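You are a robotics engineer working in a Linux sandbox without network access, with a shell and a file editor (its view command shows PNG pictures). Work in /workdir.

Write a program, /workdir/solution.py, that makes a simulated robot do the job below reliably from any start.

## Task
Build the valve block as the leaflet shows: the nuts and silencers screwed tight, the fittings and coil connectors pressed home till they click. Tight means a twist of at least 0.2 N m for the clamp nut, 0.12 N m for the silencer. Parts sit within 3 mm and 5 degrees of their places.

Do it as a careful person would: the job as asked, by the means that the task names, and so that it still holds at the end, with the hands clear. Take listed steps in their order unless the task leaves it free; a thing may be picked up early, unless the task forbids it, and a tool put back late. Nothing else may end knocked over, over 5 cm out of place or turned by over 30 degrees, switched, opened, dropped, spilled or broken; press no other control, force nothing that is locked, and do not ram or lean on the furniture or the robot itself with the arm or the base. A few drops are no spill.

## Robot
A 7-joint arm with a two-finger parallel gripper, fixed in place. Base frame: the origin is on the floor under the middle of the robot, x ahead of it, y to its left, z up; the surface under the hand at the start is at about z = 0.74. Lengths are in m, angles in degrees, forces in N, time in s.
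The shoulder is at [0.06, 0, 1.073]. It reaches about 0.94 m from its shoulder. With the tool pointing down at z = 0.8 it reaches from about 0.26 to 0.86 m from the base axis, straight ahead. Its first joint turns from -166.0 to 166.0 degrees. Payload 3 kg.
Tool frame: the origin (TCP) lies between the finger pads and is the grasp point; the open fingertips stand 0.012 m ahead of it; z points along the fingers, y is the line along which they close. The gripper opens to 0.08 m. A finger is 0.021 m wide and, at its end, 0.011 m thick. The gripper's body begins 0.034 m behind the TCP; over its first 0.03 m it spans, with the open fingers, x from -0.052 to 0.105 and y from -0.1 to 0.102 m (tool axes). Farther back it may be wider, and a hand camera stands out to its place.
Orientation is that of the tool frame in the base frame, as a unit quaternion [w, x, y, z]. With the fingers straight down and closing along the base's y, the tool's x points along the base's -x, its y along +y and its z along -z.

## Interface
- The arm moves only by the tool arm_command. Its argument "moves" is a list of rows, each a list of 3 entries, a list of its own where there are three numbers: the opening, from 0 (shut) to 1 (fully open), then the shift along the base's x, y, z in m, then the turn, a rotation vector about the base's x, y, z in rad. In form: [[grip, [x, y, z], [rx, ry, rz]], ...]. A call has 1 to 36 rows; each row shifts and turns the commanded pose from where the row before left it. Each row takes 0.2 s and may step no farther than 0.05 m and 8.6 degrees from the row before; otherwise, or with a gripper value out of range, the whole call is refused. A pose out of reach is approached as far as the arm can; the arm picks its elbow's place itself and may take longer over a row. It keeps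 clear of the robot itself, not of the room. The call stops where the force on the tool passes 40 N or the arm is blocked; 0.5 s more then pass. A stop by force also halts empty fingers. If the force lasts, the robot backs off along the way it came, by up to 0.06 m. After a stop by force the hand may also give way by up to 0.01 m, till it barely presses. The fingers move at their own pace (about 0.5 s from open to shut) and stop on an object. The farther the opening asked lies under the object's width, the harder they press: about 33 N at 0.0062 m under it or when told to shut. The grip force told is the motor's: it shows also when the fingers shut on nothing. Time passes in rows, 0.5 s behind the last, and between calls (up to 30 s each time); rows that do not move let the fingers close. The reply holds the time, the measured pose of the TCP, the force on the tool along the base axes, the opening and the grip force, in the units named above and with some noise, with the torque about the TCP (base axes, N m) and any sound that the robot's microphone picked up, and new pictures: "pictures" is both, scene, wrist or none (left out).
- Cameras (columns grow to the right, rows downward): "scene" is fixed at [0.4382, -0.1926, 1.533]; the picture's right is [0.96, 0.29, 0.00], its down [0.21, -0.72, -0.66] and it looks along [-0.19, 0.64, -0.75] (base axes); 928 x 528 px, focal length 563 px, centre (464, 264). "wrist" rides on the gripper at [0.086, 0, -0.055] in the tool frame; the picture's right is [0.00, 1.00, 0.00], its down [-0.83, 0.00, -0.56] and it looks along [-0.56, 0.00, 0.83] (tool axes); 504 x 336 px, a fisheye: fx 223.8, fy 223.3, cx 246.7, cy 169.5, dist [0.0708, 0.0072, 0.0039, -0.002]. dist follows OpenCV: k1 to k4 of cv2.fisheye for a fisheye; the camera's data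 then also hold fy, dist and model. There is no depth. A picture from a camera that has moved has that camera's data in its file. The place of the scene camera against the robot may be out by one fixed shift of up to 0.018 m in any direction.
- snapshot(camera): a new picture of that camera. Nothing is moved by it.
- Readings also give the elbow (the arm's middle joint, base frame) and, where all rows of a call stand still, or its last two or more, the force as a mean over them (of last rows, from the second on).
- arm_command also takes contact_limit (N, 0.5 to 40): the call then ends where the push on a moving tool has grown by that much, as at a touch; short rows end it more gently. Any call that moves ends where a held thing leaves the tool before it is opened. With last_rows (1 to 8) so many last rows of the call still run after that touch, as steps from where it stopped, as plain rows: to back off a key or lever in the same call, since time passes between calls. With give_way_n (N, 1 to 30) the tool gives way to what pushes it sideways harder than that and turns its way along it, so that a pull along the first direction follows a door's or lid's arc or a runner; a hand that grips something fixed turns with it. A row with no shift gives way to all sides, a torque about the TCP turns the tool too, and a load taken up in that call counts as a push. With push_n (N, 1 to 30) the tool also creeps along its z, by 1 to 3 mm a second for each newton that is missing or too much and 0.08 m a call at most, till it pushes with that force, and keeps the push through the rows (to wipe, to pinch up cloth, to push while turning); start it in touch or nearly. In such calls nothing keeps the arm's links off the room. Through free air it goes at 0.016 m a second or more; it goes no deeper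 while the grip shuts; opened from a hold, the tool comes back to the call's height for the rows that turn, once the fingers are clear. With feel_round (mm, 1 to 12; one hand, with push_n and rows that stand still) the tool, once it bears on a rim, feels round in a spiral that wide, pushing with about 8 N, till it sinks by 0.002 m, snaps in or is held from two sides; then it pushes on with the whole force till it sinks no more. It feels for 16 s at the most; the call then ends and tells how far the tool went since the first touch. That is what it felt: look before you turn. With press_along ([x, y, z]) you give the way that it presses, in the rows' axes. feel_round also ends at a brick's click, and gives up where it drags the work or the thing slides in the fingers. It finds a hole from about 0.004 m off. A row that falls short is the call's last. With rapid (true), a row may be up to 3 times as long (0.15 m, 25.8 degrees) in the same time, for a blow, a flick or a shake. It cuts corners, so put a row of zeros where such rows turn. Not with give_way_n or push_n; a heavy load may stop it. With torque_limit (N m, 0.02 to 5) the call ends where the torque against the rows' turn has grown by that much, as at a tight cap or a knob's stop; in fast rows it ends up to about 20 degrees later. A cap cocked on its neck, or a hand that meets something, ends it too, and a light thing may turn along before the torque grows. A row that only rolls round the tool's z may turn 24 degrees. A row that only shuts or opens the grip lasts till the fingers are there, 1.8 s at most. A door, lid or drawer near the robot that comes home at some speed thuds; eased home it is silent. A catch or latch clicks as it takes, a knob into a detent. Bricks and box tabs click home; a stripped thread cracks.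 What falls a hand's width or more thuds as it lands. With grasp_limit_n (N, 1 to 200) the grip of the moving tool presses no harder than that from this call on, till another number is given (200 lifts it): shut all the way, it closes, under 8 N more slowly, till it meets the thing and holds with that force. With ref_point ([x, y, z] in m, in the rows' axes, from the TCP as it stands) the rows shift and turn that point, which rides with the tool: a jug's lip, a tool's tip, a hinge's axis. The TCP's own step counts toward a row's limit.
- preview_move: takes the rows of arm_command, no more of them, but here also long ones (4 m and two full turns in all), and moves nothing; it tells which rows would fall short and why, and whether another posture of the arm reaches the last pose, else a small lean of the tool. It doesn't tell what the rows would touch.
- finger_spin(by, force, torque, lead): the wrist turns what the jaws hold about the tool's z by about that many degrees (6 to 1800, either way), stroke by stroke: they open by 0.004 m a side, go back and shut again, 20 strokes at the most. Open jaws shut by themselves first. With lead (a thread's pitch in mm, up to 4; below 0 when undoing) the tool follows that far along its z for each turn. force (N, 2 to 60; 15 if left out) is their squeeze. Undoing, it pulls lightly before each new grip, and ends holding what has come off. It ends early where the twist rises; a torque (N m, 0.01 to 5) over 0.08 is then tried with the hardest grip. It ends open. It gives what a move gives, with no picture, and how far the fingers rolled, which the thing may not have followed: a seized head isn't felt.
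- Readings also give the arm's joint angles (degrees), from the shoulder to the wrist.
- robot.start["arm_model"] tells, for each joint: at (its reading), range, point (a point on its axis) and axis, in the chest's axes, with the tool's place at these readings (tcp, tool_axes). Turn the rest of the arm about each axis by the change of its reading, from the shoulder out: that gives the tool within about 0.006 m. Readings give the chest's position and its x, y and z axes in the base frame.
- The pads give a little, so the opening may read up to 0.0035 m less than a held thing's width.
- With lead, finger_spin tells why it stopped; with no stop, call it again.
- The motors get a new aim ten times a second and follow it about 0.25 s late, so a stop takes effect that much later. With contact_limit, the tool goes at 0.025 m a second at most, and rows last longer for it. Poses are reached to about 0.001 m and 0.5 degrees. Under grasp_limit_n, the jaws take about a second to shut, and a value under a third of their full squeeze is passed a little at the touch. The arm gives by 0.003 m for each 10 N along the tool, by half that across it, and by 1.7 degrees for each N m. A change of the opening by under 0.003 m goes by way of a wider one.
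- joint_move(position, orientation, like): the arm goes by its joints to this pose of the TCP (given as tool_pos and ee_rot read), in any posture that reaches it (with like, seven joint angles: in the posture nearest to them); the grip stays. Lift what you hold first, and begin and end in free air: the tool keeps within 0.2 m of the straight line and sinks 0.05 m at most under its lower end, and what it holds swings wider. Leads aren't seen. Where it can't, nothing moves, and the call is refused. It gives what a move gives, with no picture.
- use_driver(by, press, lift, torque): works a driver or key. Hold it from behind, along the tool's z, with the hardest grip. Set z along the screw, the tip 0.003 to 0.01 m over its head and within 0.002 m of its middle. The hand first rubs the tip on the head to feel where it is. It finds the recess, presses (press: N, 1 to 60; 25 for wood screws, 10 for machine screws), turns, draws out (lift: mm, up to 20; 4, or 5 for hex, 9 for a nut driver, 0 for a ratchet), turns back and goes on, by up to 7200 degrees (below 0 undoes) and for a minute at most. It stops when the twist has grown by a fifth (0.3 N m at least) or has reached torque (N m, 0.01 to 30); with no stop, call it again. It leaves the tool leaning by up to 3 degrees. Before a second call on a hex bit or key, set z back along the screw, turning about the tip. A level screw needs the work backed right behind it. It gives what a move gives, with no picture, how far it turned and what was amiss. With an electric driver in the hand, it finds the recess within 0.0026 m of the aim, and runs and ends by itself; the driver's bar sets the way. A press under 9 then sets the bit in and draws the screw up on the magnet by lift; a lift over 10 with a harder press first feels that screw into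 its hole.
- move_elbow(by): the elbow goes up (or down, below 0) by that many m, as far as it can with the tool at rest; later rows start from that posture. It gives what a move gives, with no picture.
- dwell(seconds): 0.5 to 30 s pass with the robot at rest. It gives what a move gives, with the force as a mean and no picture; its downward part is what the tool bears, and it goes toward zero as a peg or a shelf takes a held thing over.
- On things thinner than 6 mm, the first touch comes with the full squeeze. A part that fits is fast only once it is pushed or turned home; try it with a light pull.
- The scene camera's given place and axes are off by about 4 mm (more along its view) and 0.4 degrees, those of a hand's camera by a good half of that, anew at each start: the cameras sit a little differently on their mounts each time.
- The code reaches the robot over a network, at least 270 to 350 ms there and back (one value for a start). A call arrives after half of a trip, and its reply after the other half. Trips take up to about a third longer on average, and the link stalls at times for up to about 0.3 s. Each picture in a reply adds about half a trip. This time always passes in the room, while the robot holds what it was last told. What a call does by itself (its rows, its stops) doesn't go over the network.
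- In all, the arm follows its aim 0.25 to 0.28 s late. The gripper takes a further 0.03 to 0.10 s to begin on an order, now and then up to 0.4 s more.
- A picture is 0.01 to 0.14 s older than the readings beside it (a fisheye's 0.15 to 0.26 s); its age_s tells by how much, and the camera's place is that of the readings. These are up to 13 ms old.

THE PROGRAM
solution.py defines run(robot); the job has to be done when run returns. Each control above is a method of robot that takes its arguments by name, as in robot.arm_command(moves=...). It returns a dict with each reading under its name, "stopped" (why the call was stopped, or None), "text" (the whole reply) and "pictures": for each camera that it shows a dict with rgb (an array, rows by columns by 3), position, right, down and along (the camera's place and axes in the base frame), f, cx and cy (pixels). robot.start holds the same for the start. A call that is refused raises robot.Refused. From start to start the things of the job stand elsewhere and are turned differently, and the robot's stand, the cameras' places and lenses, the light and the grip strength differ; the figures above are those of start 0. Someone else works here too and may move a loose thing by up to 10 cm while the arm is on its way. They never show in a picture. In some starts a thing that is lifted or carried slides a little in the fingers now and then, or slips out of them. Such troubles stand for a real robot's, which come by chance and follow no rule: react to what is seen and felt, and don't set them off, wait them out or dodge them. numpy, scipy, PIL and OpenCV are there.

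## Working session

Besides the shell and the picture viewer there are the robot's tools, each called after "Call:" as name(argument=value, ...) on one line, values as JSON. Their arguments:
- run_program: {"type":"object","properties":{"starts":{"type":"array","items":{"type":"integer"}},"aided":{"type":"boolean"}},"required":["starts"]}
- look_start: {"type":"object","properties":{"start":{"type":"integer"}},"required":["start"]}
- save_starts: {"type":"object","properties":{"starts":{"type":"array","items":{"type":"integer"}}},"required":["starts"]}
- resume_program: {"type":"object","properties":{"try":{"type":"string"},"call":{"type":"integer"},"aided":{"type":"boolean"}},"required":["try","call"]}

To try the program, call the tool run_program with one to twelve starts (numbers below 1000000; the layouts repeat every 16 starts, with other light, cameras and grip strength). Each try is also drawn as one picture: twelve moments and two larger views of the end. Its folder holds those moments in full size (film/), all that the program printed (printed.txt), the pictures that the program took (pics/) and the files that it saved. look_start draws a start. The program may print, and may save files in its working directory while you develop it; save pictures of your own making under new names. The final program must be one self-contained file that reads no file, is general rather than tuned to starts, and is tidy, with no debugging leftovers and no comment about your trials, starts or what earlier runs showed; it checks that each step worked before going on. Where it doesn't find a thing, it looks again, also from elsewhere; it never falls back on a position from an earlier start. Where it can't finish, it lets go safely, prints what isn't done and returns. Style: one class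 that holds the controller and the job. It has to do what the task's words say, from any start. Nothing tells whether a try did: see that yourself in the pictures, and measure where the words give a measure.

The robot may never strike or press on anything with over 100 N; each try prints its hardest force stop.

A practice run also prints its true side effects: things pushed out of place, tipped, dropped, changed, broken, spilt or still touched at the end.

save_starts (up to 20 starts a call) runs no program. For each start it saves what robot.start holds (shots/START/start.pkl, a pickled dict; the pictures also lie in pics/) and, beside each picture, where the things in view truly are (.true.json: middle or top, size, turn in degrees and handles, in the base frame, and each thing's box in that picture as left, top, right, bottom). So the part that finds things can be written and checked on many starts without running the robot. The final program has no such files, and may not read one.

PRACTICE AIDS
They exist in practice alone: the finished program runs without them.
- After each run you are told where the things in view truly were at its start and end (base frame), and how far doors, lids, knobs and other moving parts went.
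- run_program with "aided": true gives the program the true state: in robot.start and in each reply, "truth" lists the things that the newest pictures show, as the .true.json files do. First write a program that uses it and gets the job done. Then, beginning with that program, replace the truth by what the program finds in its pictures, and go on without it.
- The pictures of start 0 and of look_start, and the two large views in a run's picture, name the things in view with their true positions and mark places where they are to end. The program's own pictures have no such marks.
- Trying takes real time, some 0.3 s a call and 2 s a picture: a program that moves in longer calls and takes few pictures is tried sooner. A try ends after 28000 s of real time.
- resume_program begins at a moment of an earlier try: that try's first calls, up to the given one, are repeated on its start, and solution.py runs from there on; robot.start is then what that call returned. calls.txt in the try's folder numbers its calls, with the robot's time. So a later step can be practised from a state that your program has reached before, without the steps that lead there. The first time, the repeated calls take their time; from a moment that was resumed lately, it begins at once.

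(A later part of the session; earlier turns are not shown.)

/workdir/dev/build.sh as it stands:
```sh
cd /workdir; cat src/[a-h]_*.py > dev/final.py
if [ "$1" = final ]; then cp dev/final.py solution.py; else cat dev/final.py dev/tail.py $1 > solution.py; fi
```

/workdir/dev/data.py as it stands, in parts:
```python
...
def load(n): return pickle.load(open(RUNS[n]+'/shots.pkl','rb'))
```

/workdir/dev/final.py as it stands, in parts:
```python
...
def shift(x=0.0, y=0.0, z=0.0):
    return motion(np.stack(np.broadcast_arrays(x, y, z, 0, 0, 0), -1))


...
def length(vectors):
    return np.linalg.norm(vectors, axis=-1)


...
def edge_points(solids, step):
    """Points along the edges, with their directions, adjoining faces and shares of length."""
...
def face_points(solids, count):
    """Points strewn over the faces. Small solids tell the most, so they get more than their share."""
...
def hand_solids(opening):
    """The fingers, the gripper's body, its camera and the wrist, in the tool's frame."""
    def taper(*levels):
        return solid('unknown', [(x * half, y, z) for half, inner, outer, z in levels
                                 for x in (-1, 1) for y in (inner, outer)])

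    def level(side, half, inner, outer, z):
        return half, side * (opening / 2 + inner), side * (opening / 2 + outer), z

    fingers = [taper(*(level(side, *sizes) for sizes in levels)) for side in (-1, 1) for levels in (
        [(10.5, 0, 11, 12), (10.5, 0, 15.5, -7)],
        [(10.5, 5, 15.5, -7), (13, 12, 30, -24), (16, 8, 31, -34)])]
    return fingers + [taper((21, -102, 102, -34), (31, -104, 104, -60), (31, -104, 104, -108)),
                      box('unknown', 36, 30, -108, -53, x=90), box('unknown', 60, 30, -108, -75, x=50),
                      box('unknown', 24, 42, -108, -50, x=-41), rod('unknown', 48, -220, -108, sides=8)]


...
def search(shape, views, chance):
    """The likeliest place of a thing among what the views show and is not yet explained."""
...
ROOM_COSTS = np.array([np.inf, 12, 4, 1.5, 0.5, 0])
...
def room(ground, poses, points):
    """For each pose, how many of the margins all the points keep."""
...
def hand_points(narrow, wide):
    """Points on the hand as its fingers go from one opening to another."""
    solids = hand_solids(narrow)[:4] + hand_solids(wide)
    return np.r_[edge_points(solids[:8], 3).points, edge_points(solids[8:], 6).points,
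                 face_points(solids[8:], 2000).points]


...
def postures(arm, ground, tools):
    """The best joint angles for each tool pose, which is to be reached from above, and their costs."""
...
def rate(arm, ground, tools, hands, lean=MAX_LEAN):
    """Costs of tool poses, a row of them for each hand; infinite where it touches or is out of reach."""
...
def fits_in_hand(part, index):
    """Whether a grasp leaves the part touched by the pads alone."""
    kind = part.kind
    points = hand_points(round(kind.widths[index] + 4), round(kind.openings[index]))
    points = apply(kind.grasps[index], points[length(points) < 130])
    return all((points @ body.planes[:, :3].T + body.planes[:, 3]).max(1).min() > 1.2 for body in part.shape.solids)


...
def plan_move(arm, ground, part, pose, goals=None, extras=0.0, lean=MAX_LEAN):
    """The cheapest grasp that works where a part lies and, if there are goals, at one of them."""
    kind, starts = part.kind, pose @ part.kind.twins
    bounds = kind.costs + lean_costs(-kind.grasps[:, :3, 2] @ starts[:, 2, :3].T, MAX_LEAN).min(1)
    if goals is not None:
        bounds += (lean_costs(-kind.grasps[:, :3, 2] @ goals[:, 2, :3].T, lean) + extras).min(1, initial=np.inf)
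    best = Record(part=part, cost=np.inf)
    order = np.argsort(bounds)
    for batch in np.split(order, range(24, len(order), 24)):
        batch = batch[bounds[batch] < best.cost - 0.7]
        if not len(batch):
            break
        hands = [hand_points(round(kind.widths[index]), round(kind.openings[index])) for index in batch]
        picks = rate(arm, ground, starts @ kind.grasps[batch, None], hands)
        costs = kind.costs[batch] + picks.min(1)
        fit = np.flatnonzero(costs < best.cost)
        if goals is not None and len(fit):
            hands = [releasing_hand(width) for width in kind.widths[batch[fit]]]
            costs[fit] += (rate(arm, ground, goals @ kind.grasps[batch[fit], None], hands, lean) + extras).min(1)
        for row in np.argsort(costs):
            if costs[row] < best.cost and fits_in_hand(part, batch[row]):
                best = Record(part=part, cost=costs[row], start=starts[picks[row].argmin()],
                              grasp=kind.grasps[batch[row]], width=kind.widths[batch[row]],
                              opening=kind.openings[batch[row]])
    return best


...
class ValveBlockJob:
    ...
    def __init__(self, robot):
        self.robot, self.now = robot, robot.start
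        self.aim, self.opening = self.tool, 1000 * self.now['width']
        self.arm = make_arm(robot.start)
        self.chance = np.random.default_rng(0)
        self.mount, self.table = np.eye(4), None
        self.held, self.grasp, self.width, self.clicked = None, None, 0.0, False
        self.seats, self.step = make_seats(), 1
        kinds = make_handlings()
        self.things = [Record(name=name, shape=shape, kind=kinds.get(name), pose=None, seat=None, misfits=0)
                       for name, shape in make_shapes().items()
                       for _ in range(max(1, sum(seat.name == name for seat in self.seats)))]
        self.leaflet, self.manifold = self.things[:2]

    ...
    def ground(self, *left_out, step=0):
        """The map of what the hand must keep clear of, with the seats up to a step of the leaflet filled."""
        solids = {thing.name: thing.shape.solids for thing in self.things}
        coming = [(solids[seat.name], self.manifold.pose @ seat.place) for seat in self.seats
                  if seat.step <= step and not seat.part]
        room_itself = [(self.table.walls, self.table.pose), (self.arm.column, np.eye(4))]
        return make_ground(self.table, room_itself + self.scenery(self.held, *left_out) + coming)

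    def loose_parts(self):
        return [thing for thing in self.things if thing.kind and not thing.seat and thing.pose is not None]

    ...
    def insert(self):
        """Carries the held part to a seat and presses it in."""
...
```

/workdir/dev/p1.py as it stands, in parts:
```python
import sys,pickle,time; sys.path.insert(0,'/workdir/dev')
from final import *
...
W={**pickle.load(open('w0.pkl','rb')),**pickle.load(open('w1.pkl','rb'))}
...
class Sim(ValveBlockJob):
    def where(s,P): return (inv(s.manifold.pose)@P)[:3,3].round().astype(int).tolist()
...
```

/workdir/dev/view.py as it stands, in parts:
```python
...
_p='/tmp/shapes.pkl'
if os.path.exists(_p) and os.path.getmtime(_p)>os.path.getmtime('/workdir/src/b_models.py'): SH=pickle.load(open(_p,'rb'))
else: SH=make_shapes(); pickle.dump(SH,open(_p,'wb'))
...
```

```bash
cd /workdir; cat > dev/ed.py <<'EOF'
import re
def sub(f, old, new, n=1):
    p=f'/workdir/src/{f}.py'; s=open(p).read()
    assert s.count(old)>=1, (f, old[:60]); assert n!=1 or s.count(old)==1, ('many', old[:60])
    open(p,'w').write(s.replace(old,new))
def defn(f, name, new):
    """replace a whole def (function or method)"""
    p=f'/workdir/src/{f}.py'; s=open(p).read()
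    m=re.search(rf'^( *)def {name}\(.*?(?=^\1(?:def |@|# |class )|^(?:def |@|# |class )|\Z)', s, re.S|re.M); assert m, name
    tail=re.search(r'\n*\Z', m[0])[0]
    open(p,'w').write(s[:m.start()]+(new.strip('\n')+tail if new else '')+s[m.end():])
EOF
cat > /tmp/e.py <<'EOF'
import sys; sys.path.insert(0,'/workdir/dev')
from ed import *
sub('b_models',"""        [(10.5, 0, 11, 12), (10.5, 0, 15.5, -7)],
        [(10.5, 5, 15.5, -7), (13, 12, 30, -24), (16, 8, 31, -34)])]
    return fingers + [taper((21, -102, 102, -34),""","""        [(10.5, 0, 11.5, 12), (10.5, 0, 12, -4)],
        [(12, 1, 23.5, -4), (15.5, 8, 27, -33)])]
    return fingers + [taper((21, -102, 102, -33),""")
sub('f_arm',"""    return np.r_[edge_points(solids[:8], 3).points, edge_points(solids[8:], 6).points,
                 face_points(solids[8:], 2000).points]""","""    return np.r_[edge_points(solids[:8], 3).points, face_points(solids[:8], 1000).points,
                 edge_points(solids[8:], 6).points, face_points(solids[8:], 2000).points]""")
sub('g_plan',"""        picks = rate(arm, ground, starts @ kind.grasps[batch, None], hands)
""","""        tools = starts @ kind.grasps[batch, None]
        picks = rate(arm, ground, tools, hands)
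        for failed in part.failures:
            picks += 8 * ((length(tools[..., :3, 3] - failed[:3, 3]) < 8) & (abs(tools[..., :3, 1] @ failed[:3, 1]) > 0.9))
""")
sub('h_job',"pose=None, seat=None, misfits=0)","pose=None, seat=None,\n                              misfits=0, failures=[])")
EOF
python3 /tmp/e.py; sh dev/build.sh; cat > dev/p2.py <<'EOF'
import sys; n=int(sys.argv[1]); name=sys.argv[2]; sys.argv=['','[]']
from p1 import *
j=Sim(Record(start=pickle.load(open(f'../shots/{n}/start.pkl','rb')))); j.table,th=W[n]
for nm,P,q in th: [t for t in j.things if t.name==nm and t.pose is None][0].pose=P
print('shoulder',j.where(shift(*j.arm.pivots[0])))
for part in [t for t in j.things if t.name==name]:
    g=j.ground(part); k=part.kind; c=plan_move(j.arm,g,part,part.pose).cost
    print(name,j.where(part.pose),'tilt',part.pose[2,2].round(2),'cost',c)
    if c<12: continue
    print('  near',[(t.name,j.where(t.pose)) for t in j.things if length(t.pose[:3,3]-part.pose[:3,3])<170 and t is not part])
    for label,g in (('all',g),('fixed only',j.ground(*j.loose_parts()))):
        rows=[]
        for i in np.flatnonzero(k.costs<5):
            T=part.pose@k.twins@k.grasps[i]; T=T[T[:,2,2]<-.45]
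            if len(T): rows+=[(i,t,r) for t,r in zip(T,room(g,T,hand_points(round(k.widths[i]),round(k.openings[i])))) if r]
        print(' ',label,len(rows),'with room; plan',plan_move(j.arm,g,part,part.pose).cost)
        if rows:
            T=np.array([r[1] for r in rows]); q,st=postures(j.arm,g,T)
            for a in np.argsort([k.costs[r[0]]+ROOM_COSTS[r[2]]+min(s,50) for r,s in zip(rows,st)])[:3]:
                i,t,r=rows[a]; print('    w',k.widths[i],k.costs[i],'lean',np.degrees(np.arccos(-t[2,2])).round(),'room',r,q[a].round(),st[a].round(1),'wrist dist',length(t[:3,3]-200*t[:3,2]-j.arm.pivots[0]).round(),fits_in_hand(part,i))
EOF
cd dev; export OMP_NUM_THREADS=1; (python3 p2.py 3 fitting; python3 p2.py 7 fitting; python3 p2.py 8 "blanking block") > /tmp/o1 2>&1 & (python3 p2.py 11 fitting; python3 p2.py 9 fitting) > /tmp/o2 2>&1; wait; cat /tmp/o1 /tmp/o2
```

```text
shoulder [57, -497, 333]
fitting [238, 170, 0] tilt 1.0 cost inf
  near [('holder', [245, 25, 0]), ('silencer', [146, 108, 0]), ('silencer', [194, 123, 0]), ('nut', [133, 191, 0]), ('nut', [323, 96, 0]), ('fitting', [238, 170, 0])]
  all 0 with room; plan inf
  fixed only 9492 with room; plan 0.024095665685879102
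    w 14.0 0.0 lean 10.0 room 5 [ 31.  53.   0.  83. -10.  51. -44.] 0.0 wrist dist 723.0 True
    w 14.0 0.0 lean 10.0 room 5 [ 31.  53.   0.  83. -10.  51. -44.] 0.0 wrist dist 723.0 True
    w 14.0 0.0 lean 0.0 room 5 [ 30.  50.   0.  91.  -0.  40. -38.] 0.0 wrist dist 700.0 True
fitting [274, -75, 0] tilt 1.0 cost 0.0198526935545724
fitting [238, 170, 0] tilt 1.0 cost inf
  near [('holder', [245, 25, 0]), ('silencer', [146, 108, 0]), ('silencer', [194, 123, 0]), ('nut', [133, 191, 0]), ('nut', [323, 96, 0]), ('fitting', [238, 170, 0])]
  all 0 with room; plan inf
  fixed only 9516 with room; plan 0.013849280270860999
    w 14.0 0.0 lean 0.0 room 5 [ 30.  50.   0.  91.  -0.  40. -49.] 0.0 wrist dist 700.0 True
    w 14.0 0.0 lean 0.0 room 5 [ 30.  50.   0.  91.  -0.  40. -49.] 0.0 wrist dist 700.0 True
    w 14.0 0.0 lean 10.0 room 5 [ 31.  53.   0.  83.  -9.  52. -41.] 0.0 wrist dist 724.0 True
/workdir/dev/p2.py:20: RuntimeWarning: invalid value encountered in arccos
  i,t,r=rows[a]; print('    w',k.widths[i],k.costs[i],'lean',np.degrees(np.arccos(-t[2,2])).round(),'room',r,q[a].round(),st[a].round(1),'wrist dist',length(t[:3,3]-200*t[:3,2]-j.arm.pivots[0]).round(),fits_in_hand(part,i))
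shoulder [158, -448, 333]
fitting [88, 211, 0] tilt 1.0 cost inf
  near [('leaflet', [-5, 290, 1]), ('clamp bar', [82, 121, 11]), ('rest', [20, 135, 0]), ('silencer', [21, 240, 0]), ('nut', [139, 207, 0]), ('fitting', [88, 212, 32])]
  all 0 with room; plan inf
  fixed only 7356 with room; plan 0.004351447771771647
    w 14.0 0.0 lean 0.0 room 5 [ 51.  45.   0.  99.  -0.  36. -44.] 0.0 wrist dist 670.0 True
    w 14.0 0.0 lean 0.0 room 5 [ 51.  45.   0.  99.  -0.  36. -44.] 0.0 wrist dist 670.0 True
    w 14.0 0.0 lean 10.0 room 5 [ 51.  43.   0. 106.  13.  22. -40.] 0.0 wrist dist 640.0 True
fitting [235, 121, 0] tilt 1.0 cost 0.00108972635673556
fitting [88, 212, 32] tilt -1.0 cost inf
  near [('leaflet', [-5, 290, 1]), ('clamp bar', [82, 121, 11]), ('rest', [20, 135, 0]), ('silencer', [21, 240, 0]), ('nut', [139, 207, 0]), ('fitting', [88, 211, 0])]
  all 0 with room; plan inf
  fixed only 3806 with room; plan 0.0034385702909887315
    w 14.0 0.0 lean nan room 5 [ 51.  46.   0.  98.  -0.  35. -44.] 0.0 wrist dist 673.0 True
    w 14.0 0.0 lean nan room 5 [ 51.  46.   0.  98.  -0.  35. -44.] 0.0 wrist dist 673.0 True
    w 14.0 0.0 lean 10.0 room 5 [ 51.  44.   0. 105.  13.  22. -41.] 0.0 wrist dist 642.0 True
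shoulder [108, -447, 333]
blanking block [-287, 316, 0] tilt 1.0 cost inf
  near [('connector', [-219, 166, 0])]
  all 58 with room; plan inf
    w 22.0 1.0 lean 20.0 room 3 [0. 0. 0. 0. 0. 0. 0.] inf wrist dist 841.0 True
    w 22.0 1.0 lean 20.0 room 3 [0. 0. 0. 0. 0. 0. 0.] inf wrist dist 841.0 True
    w 22.0 2.5 lean 10.0 room 4 [0. 0. 0. 0. 0. 0. 0.] inf wrist dist 877.0 True
  fixed only 58 with room; plan inf
    w 22.0 1.0 lean 20.0 room 3 [0. 0. 0. 0. 0. 0. 0.] inf wrist dist 841.0 True
    w 22.0 1.0 lean 20.0 room 3 [0. 0. 0. 0. 0. 0. 0.] inf wrist dist 841.0 True
    w 22.0 2.5 lean 10.0 room 4 [0. 0. 0. 0. 0. 0. 0.] inf wrist dist 877.0 True
shoulder [108, -547, 333]
fitting [135, -83, 0] tilt 1.0 cost inf
  near [('manifold', [0, 0, 0]), ('holder', [262, 24, 0]), ('silencer', [237, -66, 12]), ('nut', [19, -94, 0]), ('fitting', [135, -83, 1])]
  all 0 with room; plan inf
  fixed only 5336 with room; plan 0.11142857165719652
    w 14.0 0.0 lean 0.0 room 5 [ 42.  24.   0. 142.  -0.  14. -12.] 0.1 wrist dist 477.0 True
    w 14.0 0.0 lean 0.0 room 5 [ 42.  24.   0. 142.  -0.  14. -12.] 0.1 wrist dist 477.0 True
    w 14.0 0.0 lean 10.0 room 5 [ 42.  26.   0. 135.  -4.  29.  -8.] 0.1 wrist dist 512.0 True
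fitting [93, 88, 0] tilt 1.0 cost 1.5225928195045506
fitting [135, -83, 1] tilt 1.0 cost inf
  near [('manifold', [0, 0, 0]), ('holder', [262, 24, 0]), ('silencer', [237, -66, 12]), ('nut', [19, -94, 0]), ('fitting', [135, -83, 0])]
  all 0 with room; plan inf
  fixed only 5368 with room; plan 0.046584760466510486
    w 14.0 0.0 lean 0.0 room 5 [ 42.  24.   0. 142.   0.  15. -31.] 0.0 wrist dist 479.0 True
    w 14.0 0.0 lean 0.0 room 5 [ 42.  24.   0. 142.   0.  15. -31.] 0.0 wrist dist 479.0 True
    w 14.0 0.0 lean 0.0 room 5 [ 42.  24.   0. 142.   0.  15. -16.] 0.1 wrist dist 479.0 True
shoulder [266, -280, 333]
fitting [169, -106, 0] tilt 1.0 cost 6.520482427280516
fitting [-72, 189, 0] tilt 1.0 cost 0.00274518438352665
fitting [37, 207, 0] tilt 1.0 cost 0.19649128136916547
```

```bash
cd /workdir; ls; ls src dev runs; wc -l src/*; cat dev/build.sh; cat dev/tail.py
```

```text
dev
m.py
pics
runs
shots
solution.py
src
start0
dev:
ab.sh
base.py
build.sh
calib.pkl
cam.py
core.py
data.py
e1.py
e2.py
e3.py
e4.py
e5.py
ed.py
final.py
fit0.py
layouts.pkl
layouts.py
lib.py
old_solution.py
p1.py
p2.py
px.npy
sheet.py
short.sh
t1.py
t2.py
t3.py
t4.py
t5.py
t6.py
t7.py
t8.py
t9.py
tail.py
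u1.py
u2.py
u3.py
u4.py
u5.py
view.py
w0.pkl
w1.pkl
worlds.pkl
x0.pkl
x1.pkl

runs:
003_start11
004_start0
005_start0
006_start1
008_start17
009_start17
010_start17
011_start15
012_start15
012_start31
012_start47
012_start63
013_start15
013_start31
014_start15
014_start47
014_start63
014_start79
014_start95
015_start15
015_start63
015_start79
015_start95
016_start0
016_start1
016_start2
016_start3
016_start4
016_start5
016_start6
016_start7
017_start10
017_start12
017_start13
017_start14
017_start27
017_start31
017_start8
017_start9
018_start0
018_start2
018_start4
019_start2

src:
a_geometry.py
b_models.py
c_vision0.py
d_vision1.py
e_vision2.py
f_arm.py
g_plan.py
h_job.py
  145 src/a_geometry.py
  137 src/b_models.py
   40 src/c_vision0.py
   88 src/d_vision1.py
  196 src/e_vision2.py
  170 src/f_arm.py
  109 src/g_plan.py
  559 src/h_job.py
 1444 total
cd /workdir; cat src/[a-h]_*.py > dev/final.py
if [ "$1" = final ]; then cp dev/final.py solution.py; else cat dev/final.py dev/tail.py $1 > solution.py; fi


# ---- development logging (not part of the final program) ----
import pickle as _pickle, time as _time, traceback as _traceback, sys as _sys
_Job = ValveBlockJob
def _f(v, n=1): return '[' + ' '.join(f'{x:.{n}f}' for x in np.ravel(v)) + ']'
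class ValveBlockJob(_Job):
    depth, count = 0, 0
    def say(s, *a):
        if not hasattr(s, 'out'): s.out = open('log.txt', 'a')
        print(' ' * s.depth + ' '.join(map(str, a)), file=s.out, flush=True)
    def rel(s, P):
        M = s.manifold.pose if s.manifold.pose is not None else np.eye(4)
        P = inv(M) @ P
        return _f(P[:3, 3]) + f' lean {np.degrees(np.arccos(np.clip(abs(P[2,2]),0,1))):.0f}{"v" if P[2,2] < 0 else "^"} yaw {np.degrees(np.arctan2(P[1,1], P[0,1])) - 90:.1f}'
    def call(s, control, **a):
        try: return super().call(control, **a)
        finally:
            s.count += 1; n = s.now
            m = a.get('moves'); mv = f'{len(m)}x {_f(np.sum([r[1] for r in m], 0) * 1000)} r{np.degrees(length(np.sum([r[2] for r in m], 0))):.0f} g{m[0][0] * 80:.0f}' if m else ''
            lim = ' '.join(f'{k[:5]}={v}' for k, v in a.items() if k not in ('moves', 'position', 'orientation', 'like', 'press_along'))
            extra = ' | '.join(l[:150] for l in n['text'].split('\n') if not l.startswith(('t:', 'tool_pos', 'force', 'torque', 'width', 'grasp_f', 'chest', 'elbow', 'pictures', 'joints allow', 'stops so', 'joint angles', 'ee_rot', 'stopped')))
            s.say(f'#{s.count} {n["t"]:.0f}s {control[:5]} {mv} {lim} -> {s.rel(s.tool)} F{_f(n["force"])} Tz{n["torque"][2]:.2f} w{n["width"] * 1000:.1f} g{n["grasp_force"]:.0f}', 'STOP ' + str(n['stopped'])[:45] if n['stopped'] else '', extra.replace("the force on the tool changed by as much as was asked; the commanded pose now lies on the row's line, as far along as the tool got", 'TOUCH'))
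    def state(s):
        return dict(count=s.count, mount=s.mount, tool=s.tool, aim=s.aim, width=s.now['width'], q=s.now['joint angles'], step=s.step,
                    table=s.table and vars(s.table), held=s.held and [t is s.held for t in s.things].index(True), grasp=s.grasp,
                    things=[(t.name, t.pose, t.seat and [k is t.seat for k in s.seats].index(True)) for t in s.things], done=[k.done for k in s.seats])
    def look(s):
        s.count += 1; view = super().look(); view.count = s.count
        with open('looks.pkl', 'ab') as f: _pickle.dump(s.state(), f)
        s.say(f'#{s.count} look'); return view
    def come_over_table(s):
        s.count += 1
        _pickle.dump({k: v for k, v in s.robot.start.items() if k != 'pictures'}, open('start.pkl', 'wb'))
        return super().come_over_table()
def _describe(s, x):
    if isinstance(x, Record) and hasattr(x, 'shape'): return x.name + (' ' + s.rel(x.pose) if x.pose is not None else '')
    if isinstance(x, Record) and hasattr(x, 'cost'):
        return f'plan {x.part.name} cost {x.cost:.1f} seats {x.seats}' + (f' w{x.width:.0f}/{x.opening:.0f} at {s.rel(x.start @ x.grasp)}' if x.cost < np.inf else '')
    if isinstance(x, Record) and hasattr(x, 'place'): return f'seat {x.name} {x.place[0, 3]:.0f}'
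    if isinstance(x, (bool, np.bool_, float, str)): return f'{x:.3f}' if isinstance(x, float) else str(x)
    return ''
def _wrap(name):
    def method(s, *a, **k):
        s.say(f'>{name}', *(_describe(s, x) for x in a)); s.depth += 1; t0 = _time.process_time(); r = None
        try:
            r = getattr(_Job, name)(s, *a, **k); return r
        except RuntimeError as e:
            if not hasattr(e, 'told'): e.told = True; s.say('MISHAP', e)
            raise
        finally:
            s.depth -= 1
            if name == 'survey':
                for t in s.things: s.say('   ', _describe(s, t), '' if t.pose is None else _f(apply(t.pose, t.shape.middle) + 740 * Z, 0))
            if name in ('refit_held', 'pick') and s.held: s.say('  grasp', _f(inv(s.grasp)[:3, 3]), _f(inv(s.grasp)[:3, 2], 3))
            if name in _TOLD or r is not None: s.say(f'<{name}', _describe(s, r), *(_describe(s, x) for x in a[:1] if name in _TOLD), f'cpu {_time.process_time() - t0:.1f}')
    setattr(ValveBlockJob, name, method)
_TOLD = ('inspect', 'refit', 'survey', 'get_bearings', 'move')
for _n in 'get_bearings survey inspect refit refit_held plan choose pick park holds_fast press_home insert check_seated screw twist move let_go topple check_block'.split():
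    if hasattr(_Job, _n): _wrap(_n)
_settle = settle
def settle(shape, poses, views, *a, **k):
    m = _settle(shape, poses, views, *a, **k)
    who = _sys._getframe(1)
    while who.f_code.co_name.startswith('<'): who = who.f_back
    if who.f_code.co_name != 'identify': _job.say(f'  settle q{m.quality:.2f} seen{m.seen:.2f} moved {_f(m.pose[:3, 3] - poses[0][:3, 3])} {_f(spin(poses[0], m.pose))}')
    return m
_identify = identify
def identify(shape, near, views, chance):
    m = _identify(shape, near, views, chance); _job.say(f'  identify q{m.quality:.2f} seen{m.seen:.2f}', _job.rel(m.pose)); return m
def run(robot):
    global _job
    _job = ValveBlockJob(robot)
    try: _job.finish()
    except Exception: _job.say(_traceback.format_exc()); print(_traceback.format_exc()[-600:])
    print(f't {_job.now["t"]:.0f} calls {_job.count} cpu {_time.process_time():.0f}')
```

```bash
cd /workdir; cat src/h_job.py | sed -n 1,420p
```

```text
class ValveBlockJob:
    """The controller and the job. A RuntimeError stands for a mishap, after which the table is looked over anew."""

    def __init__(self, robot):
        self.robot, self.now = robot, robot.start
        self.aim, self.opening = self.tool, 1000 * self.now['width']
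        self.arm = make_arm(robot.start)
        self.chance = np.random.default_rng(0)
        self.mount, self.table = np.eye(4), None
        self.held, self.grasp, self.width, self.clicked = None, None, 0.0, False
        self.seats, self.step = make_seats(), 1
        kinds = make_handlings()
        self.things = [Record(name=name, shape=shape, kind=kinds.get(name), pose=None, seat=None,
                              misfits=0, failures=[])
                       for name, shape in make_shapes().items()
                       for _ in range(max(1, sum(seat.name == name for seat in self.seats)))]
        self.leaflet, self.manifold = self.things[:2]

    # Moving

    @property
    def tool(self):
        return tool_pose(self.now)

    @property
    def joints(self):
        return np.array(self.now['joint angles'])

    def call(self, control, **arguments):
        """Works a control and returns why it stopped, if it did."""
        try:
            self.now = getattr(self.robot, control)(**arguments)
        except self.robot.Refused as refusal:
            raise RuntimeError(f'{control} was refused: {refusal}') from refusal
        self.clicked |= any(sound in str(self.now.get('heard')) for sound in ('snap', 'click'))
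        if self.held and 1000 * self.now['width'] < self.width - 6:
            part, self.held, self.aim = self.held, None, self.tool
            raise RuntimeError(f'the {part.name} slipped out of the fingers')
        return self.now['stopped']

    def glide(self, goal, speed=120.0, turning=40.0, least_rows=1, **limits):
        """Moves the tool along a straight line and returns whether one of the given limits stopped it."""
        way, swing = goal[:3, 3] - self.aim[:3, 3], spin(self.aim, goal)
        rows = max(least_rows, int(np.ceil(max(length(way) / speed, length(swing) / turning) / 0.2)))
        row = [min(self.opening / 80, 1.0), (way / rows / 1000).tolist(), np.radians(swing / rows).tolist()]
        for first in range(0, rows, 36):
            stopped = self.call('arm_command', moves=[row] * min(36, rows - first), **limits)
            if stopped:
                break
        lag = self.tool[:3, 3] - goal[:3, 3]
        if stopped and 'contact_limit' in limits:
            self.aim = shift(*unit(way) * (unit(way) @ lag)) @ goal
        elif stopped or length(lag) > 15:
            self.aim = self.tool
            if 'torque_limit' not in limits:
                raise RuntimeError(stopped or 'the arm fell short')
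        elif 'push_n' in limits:
            self.aim = shift(z=lag[2] - 0.3 * limits['push_n']) @ goal
        else:
            self.aim = goal
        return bool(stopped)

    def creep(self, goal, speed=25.0, force=4.0):
        """Moves the tool gently where nothing should be in the way."""
        if self.glide(goal, speed, contact_limit=force) and length(self.aim[:3, 3] - goal[:3, 3]) > 2:
            raise RuntimeError('the hand met something')

    def grip(self, opening):
        self.opening = opening
        self.glide(self.aim)

    def swing(self, goal, joints):
        position = (goal[:3, 3] + TABLE_HEIGHT * Z) / 1000
        orientation = np.roll(Rotation.from_matrix(goal[:3, :3]).as_quat(), 1)
        stopped = self.call('joint_move', position=position.tolist(), orientation=orientation.tolist(),
                            like=joints.tolist())
        self.aim = self.tool if stopped else goal
        if stopped:
            raise RuntimeError(stopped)

    def go(self, goal, above=0.0, opening=None):
        """Takes the hand up, across and down to a height above a goal, clear of all that is known."""
        if self.held:
            points = np.r_[releasing_hand(self.width), apply(inv(self.grasp), self.held.shape.edges.points)]
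        else:
            points = hand_points(round(self.opening), round(self.opening))
        ground, stop = self.ground(), shift(z=above) @ goal
        joints, costs = postures(self.arm, ground, goal[None])
        if costs[0] == np.inf:
            raise RuntimeError('a goal is out of reach')
        tools, joints = plan_route(self.arm, ground, np.array([self.aim, goal]), np.r_[[self.joints], joints],
                                   max(self.aim[2, 3], stop[2, 3]), points, apply(self.table.pose, 100 * Y))
        if tools[0, 2, 3] > self.aim[2, 3] + 1:
            self.glide(tools[0])
        for tool, posture in zip(tools[1:], joints[1:]):
            self.swing(tool, posture)
        if opening not in (None, self.opening) or self.aim[2, 3] > stop[2, 3] + 1:
            self.opening = self.opening if opening is None else opening
            self.glide(stop, 80)

    def feel(self):
        """The mean upward force on the tool."""
        self.call('dwell', seconds=1)
        return self.now['force'][2]

    def twist(self):
        """The mean torque against a turn that tightens."""
        readings = []
        for _ in range(5):
            self.call('dwell', seconds=0.5)
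            readings.append(self.now['torque'][2])
        return np.mean(readings)

    def let_go(self):
        """Takes the push off, opens the fingers a little and draws them up clear."""
        self.held = None
        if self.now['force'][2] > 2:
            self.glide(shift(z=0.3 * self.now['force'][2]) @ self.aim, 10)
        self.grip(self.width + RELEASE_GAP)
        self.glide(shift(z=25) @ self.aim, 30)

    # Knowing where things are

    def scenery(self, *left_out):
        """Solids and pose of each thing whose place is known."""
        for thing in self.things:
            if thing.seat:
                thing.pose = self.manifold.pose @ thing.seat.place
        if self.held:
            self.held.pose = self.tool @ inv(self.grasp)
        return [(thing.shape.solids, thing.pose) for thing in self.things
                if thing.pose is not None and not any(thing is other for other in left_out)]

    def ground(self, *left_out, step=0):
        """The map of what the hand must keep clear of, with the seats up to a step of the leaflet filled."""
        solids = {thing.name: thing.shape.solids for thing in self.things}
        coming = [(solids[seat.name], self.manifold.pose @ seat.place) for seat in self.seats
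                  if seat.step <= step and not seat.part]
        room_itself = [(self.table.walls, self.table.pose), (self.arm.column, np.eye(4))]
        return make_ground(self.table, room_itself + self.scenery(self.held, *left_out) + coming)

    def loose_parts(self):
        return [thing for thing in self.things if thing.kind and not thing.seat and thing.pose is not None]

    def expect(self, views, *left_out):
        for view in views:
            expect(view, [(self.table.solids, self.table.pose)] + self.scenery(*left_out))

    def look(self):
        view = make_view(self.robot.snapshot(camera='wrist')['pictures']['wrist'], self.mount)
        view.masks = [(hand_solids(round(1000 * self.now['width']))[:5], self.tool)]
        self.expect([view])
        read_colours(view, view.expected == SHADE['table'])
        return view

    def look_from(self, tools):
        """Views from those of the tool poses that can be reached."""
        ground, hand = self.ground(), hand_points(80, 80)
        costs = rate(self.arm, ground, np.array([tools]), [hand])[0]
        views = []
        for tool in np.array(tools)[costs < 10]:
            self.go(tool)
            views.append(self.look())
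        return views

    def look_round(self, part, views):
        """Adds close views of a part from other sides."""
        middle = apply(part.pose, part.shape.middle)
        tools = down(*middle, np.arange(0, 360, 20), [[0], [20], [40]]).reshape(-1, 4, 4) @ shift(z=-100)
        eyes = apply(tools, apply(inv(self.tool), views[-1].pose[:3, 3]))
        costs = rate(self.arm, self.ground(), tools[None], [hand_points(80, 80)])[0]
        costs += length(spin(self.aim, tools)) / 40
        for solids, pose in self.scenery(part):
            costs += 10 * ~in_sight(solids, apply(inv(pose), np.tile(middle, (len(eyes), 1))), apply(inv(pose), eyes))
        for _ in range(2):
            costs += 20 * (1 - length(eyes - views[-1].pose[:3, 3]) / 110).clip(0)
            views += self.look_from([tools[costs.argmin()]])

    def refit(self, thing, views, reach=1.5):
        """Corrects a thing's place on the table, and returns whether the views bear it out."""
        self.expect(views, thing)
        spread = slides(thing.shape, reach) * [1, 1, 0, 0, 0, 1]
        match = settle(thing.shape, thing.pose[None], views, spread, self.chance)
        if match.quality > thing.shape.doubt and match.seen > 0.15:
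            thing.pose = untwisted(thing.shape, match.pose, thing.pose)
            return True
        return False

    def refit_manifold(self, view):
        if not self.refit(self.manifold, [view]):
            raise RuntimeError('the manifold is not where it was')

    def refit_held(self, view):
        """Corrects the grasp by how the held part is seen to sit between the fingers."""
        part = self.held
        self.expect([view], part)
        snug, slid = (settle(part.shape, part.pose[None], [view], np.array(spread), self.chance, self.tool)
                      for spread in ((0.4, 0.2, 1.5, 0.2, 0.5, 0.2), (2, 0.3, 4, 0.5, 7, 0.5)))
        match = slid if slid.quality > max(1.25 * snug.quality, part.shape.doubt) else snug
        self.grasp = inv(untwisted(part.shape, match.pose, part.pose)) @ self.tool

    def find(self, thing, views):
        """Searches the views for a thing and enters it in them."""
        match = search(thing.shape, views, self.chance)
        if match and match.quality > thing.shape.doubt:
            thing.pose = match.pose
            for view in views:
                paint(view, thing.shape.solids, thing.pose)

    def overview(self, spread=0.0):
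        """Views of the whole table; with a spread, from places and directions that differ at random."""
        places = [(0, 115, 90), (-0.24, 115, 90), (-0.21, 245, 115), (0.28, 245, 70), (0.24, 115, 90)]
        places = places + spread * self.chance.uniform(-1, 1, (5, 3)) * (0.06, 50, 50)
        return self.look_from([self.table.pose @ down(x * self.table.width, y, 215, yaw) for x, y, yaw in places])

    def survey(self, views):
        """Finds everything afresh, and looks again from elsewhere while something is missing."""
        for _ in range(3):
            moved = not self.refit(self.manifold, views)
            for thing in self.things[2:]:
                if not thing.seat and thing is not self.held:
                    thing.pose = None
            if moved:
                self.expect(views, self.manifold, *(seat.part for seat in self.seats))
                self.find(self.manifold, views)
            self.expect(views)
            for thing in self.things:
                if thing.pose is None:
                    self.find(thing, views)
            if all(thing.pose is not None for thing in self.things):
                break
            views = views[-5:] + self.overview(1.0)

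    def come_over_table(self):
        """Finds the table in the scene camera's picture and brings the arm over it with the elbow on top."""
        view = make_view(self.robot.snapshot(camera='scene')['pictures']['scene'])
        self.table = find_table([view], [pale_blue(view)], self.arm.pivots[0])
        goal = apply(self.table.pose, np.array([0, 115, 280]))
        for _ in range(6):
            roll = 0 if abs(self.joints[2]) < 60 else self.arm.limits[6].mean() - self.joints[6]
            try:
                self.glide(shift(*goal - self.aim[:3, 3]) @ self.aim @ turn(Z, np.clip(roll, -60, 60)))
            except RuntimeError:
                self.aim = self.tool
            if length(goal - self.aim[:3, 3]) < 20 and abs(self.joints[2]) < 60:
                return
            self.call('move_elbow', by=0.3)
        raise RuntimeError('the arm does not come over the table')

    def get_bearings(self):
        """Finds the manifold, calibrates the hand's camera on it, then measures the table and finds the parts."""
        views = []
        for attempt in range(4):
            views = self.overview(min(attempt, 1))
            self.leaflet.pose = None
            self.expect(views)
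            self.find(self.leaflet, views)
            self.find(self.manifold, views)
            if self.manifold.pose is not None:
                break
        else:
            raise RuntimeError('the manifold is not in sight')
        x, y = self.manifold.pose[:2, 3] - self.arm.pivots[0, :2]
        frame = shift(*self.manifold.pose[:3, 3]) @ turn(Z, np.degrees(np.arctan2(y, x)))
        close = self.look_from([frame @ down(*place) for place in (
            (0, -30, 120, -85), (30, 0, 120, 0), (60, 0, 130, 0, -25), (-30, 0, 130, 0, 25), (0, 30, 120, 85))])
        self.expect(views + close, self.manifold)
        self.manifold.pose, self.mount, share = align(
            self.manifold.shape, self.manifold.pose, views + close, (10, 10, 0, 0, 0, 2),
            spans=(12, 8, 6, 4, 3, 2, 1.5, 1.5), mount=(4, 4, 4, 0.5, 0.5, 0.5))
        if share < 0.5:
            raise RuntimeError('the views of the manifold do not agree')
        for view in views:
            view.pose = view.given @ self.mount
        masks = [(view.fit[SHADE['table']].reshape(view.rim.shape) > 0.6) & (view.depth > 150) for view in views]
        self.table = find_table(views, masks, self.arm.pivots[0])
        self.refit(self.leaflet, views, 5)
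        self.survey(views)

    def inspect(self, part, tool, opening):
        """Looks closely at how a part lies, and at its neighbours."""
        self.go(tool, max(100 - tool[2, 3], 60), opening)
        views = [self.look()]
        self.expect(views, part)
        match = identify(part.shape, part.pose, views, self.chance)
        if not stands(match.pose) or not stands(part.pose):
            self.look_round(part, views)
            self.expect(views, part)
            match = identify(part.shape, part.pose, views, self.chance)
        if match.quality < part.shape.doubt or match.seen < 0.4:
            raise RuntimeError(f'the {part.name} is not where it was')
        part.pose = match.pose

    # Choosing what to do

    def open_seats(self, part):
        return [seat for seat in self.seats if seat.name == part.name and not seat.part]

    def seat_poses(self, part):
        places = np.array([seat.place for seat in self.open_seats(part)])
        return (self.manifold.pose @ places[:, None] @ part.kind.twins).reshape(-1, 4, 4)

    def plan_seating(self, part, pose, ground):
        plan = plan_move(self.arm, ground, part, pose, self.seat_poses(part), lean=part.kind.lean)
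        plan.seats = True
        return plan

    def plan_parking(self, part, ground):
        plan = plan_move(self.arm, ground, part, part.pose, *parking_places(self.arm, ground, self.table, part))
        plan.seats, plan.cost = False, plan.cost + 12
        return plan

    def plan(self, part, *left_out):
        """How to take a part: straight to its seat if it is due and that goes well, else to an open place."""
        ground, plans = self.ground(part, *left_out), []
        if self.open_seats(part)[0].step == self.step and part.misfits % 2 == 0:
            plans.append(self.plan_seating(part, part.pose, ground))
        if not plans or plans[0].cost > 22:
            plans.append(self.plan_parking(part, ground))
        return min(plans, key=lambda plan: plan.cost)

    def will_be_shut_in(self, part):
        """Whether the parts of the present step, once seated, would keep the hand from a later one."""
        if self.open_seats(part)[0].step <= self.step or length(part.pose[:2, 3] - self.manifold.pose[:2, 3]) > 260:
            return False
        ground = self.ground(*self.loose_parts(), step=self.step)
        return plan_move(self.arm, ground, part, part.pose).cost > 14

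    def choose(self):
        """The part to move next: the easiest that is due, or else a neighbour that is in the way of one."""
        due = [part for part in self.loose_parts() if self.open_seats(part)[0].step == self.step]
        if not due:
            raise RuntimeError('a part is missing')
        best = min((self.plan(part) for part in due), key=lambda plan: plan.cost)
        if best.cost < np.inf:
            return best
        for part, other in product(due, self.loose_parts()):
            near = length(apply(part.pose, part.shape.corners) - other.pose[:3, 3]).min() < 130
            if near and other is not part and self.plan(part, other).cost < np.inf:
                plan = self.plan(other)
                if plan.cost < np.inf:
                    return plan
        raise RuntimeError(f'no way to take hold of the {due[0].name}')

    # Handling parts

    def pick(self, plan):
        """Takes a part as planned, aiming by a last picture."""
        part = plan.part
        self.go(plan.start @ plan.grasp, 30, plan.opening)
        part.pose = plan.start
        if not self.refit(part, [self.look()]) or length(part.pose[:3, 3] - plan.start[:3, 3]) > 6:
            raise RuntimeError(f'the {part.name} is not where it was')
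        self.glide(shift(z=24) @ part.pose @ plan.grasp, 25)
        self.creep(part.pose @ plan.grasp)
        self.width = plan.width
        self.grip(0)
        if not -4.5 < 1000 * self.now['width'] - plan.width < 2:
            self.grip(plan.opening)
            raise RuntimeError(f'the fingers did not close squarely on the {part.name}')
        error = inv(part.pose @ plan.grasp) @ self.tool
        self.held, self.grasp = part, plan.grasp @ shift(error[0, 3], 0, error[2, 3])
        self.glide(shift(z=12) @ self.aim, 25)

    def park(self):
        """Sets the held part down at an open place from which it can be taken well."""
        part, ground = self.held, self.ground()
        places, costs = parking_places(self.arm, ground, self.table, part)
        costs += rate(self.arm, ground, (places @ self.grasp)[None], [releasing_hand(self.width)])[0]
        later, options = self.ground(step=self.open_seats(part)[0].step - 1), []
        for index in np.argsort(costs)[:10]:
            if costs[index] < min(options, default=(np.inf,))[0] - 6:
                options.append((costs[index] + min(self.plan_seating(part, places[index], later).cost, 30), index))
        if not options:
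            raise RuntimeError(f'no place to set the {part.name} down')
        place = places[min(options)[1]]
        self.go(place @ self.grasp, 20)
        self.refit_held(self.look())
        self.glide(shift(z=6) @ place @ self.grasp, 25, contact_limit=3)
        self.glide(shift(z=-3) @ place @ self.grasp, 6, contact_limit=2)
        self.let_go()
        part.pose, part.misfits = place, part.misfits + part.misfits % 2

    def holds_fast(self):
        """Tries the held part with a light pull."""
        self.glide(shift(z=0.3 * self.feel() + 1.8) @ self.aim, 5)
        fast = self.feel() < -2.5
        self.glide(shift(z=-1.8) @ self.aim, 5)
        return fast

    def press_home(self, target):
        """Lowers the held part into its seat and presses it; returns whether it went in."""
        kind, self.clicked = self.held.kind, False
        if not self.glide(shift(z=kind.entry + 3) @ target, 15, contact_limit=4):
            self.glide(shift(z=-3) @ target, 10, contact_limit=4)
        for feeling in {}, {'feel_round': 3}:
            self.glide(self.aim, least_rows=5, push_n=kind.push, press_along=[0, 0, -1], **feeling)
            if self.tool[2, 3] - target[2, 3] < kind.rest + 2.2:
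                return not kind.clicks or self.clicked or self.holds_fast()
        return False

    def insert(self):
        """Carries the held part to a seat and presses it in."""
        part, poses = self.held, self.seat_poses(self.held)
        costs = rate(self.arm, self.ground(), (poses @ self.grasp)[None], [releasing_hand(self.width)])[0]
        if costs.min() == np.inf:
            return self.park()
        seat = self.open_seats(part)[costs.argmin() // len(part.kind.twins)]
        place = inv(self.manifold.pose) @ poses[costs.argmin()]
        self.go(self.manifold.pose @ place @ self.grasp, max(95 - place[2, 3], 35))
        for attempt in range(4):
            view = self.look()
            self.refit_manifold(view)
            self.refit_held(view)
            target = self.manifold.pose @ place @ self.grasp
            if attempt and self.press_home(target):
                seat.part, seat.done, part.seat = part, not part.kind.thread, seat
                return self.let_go()
```

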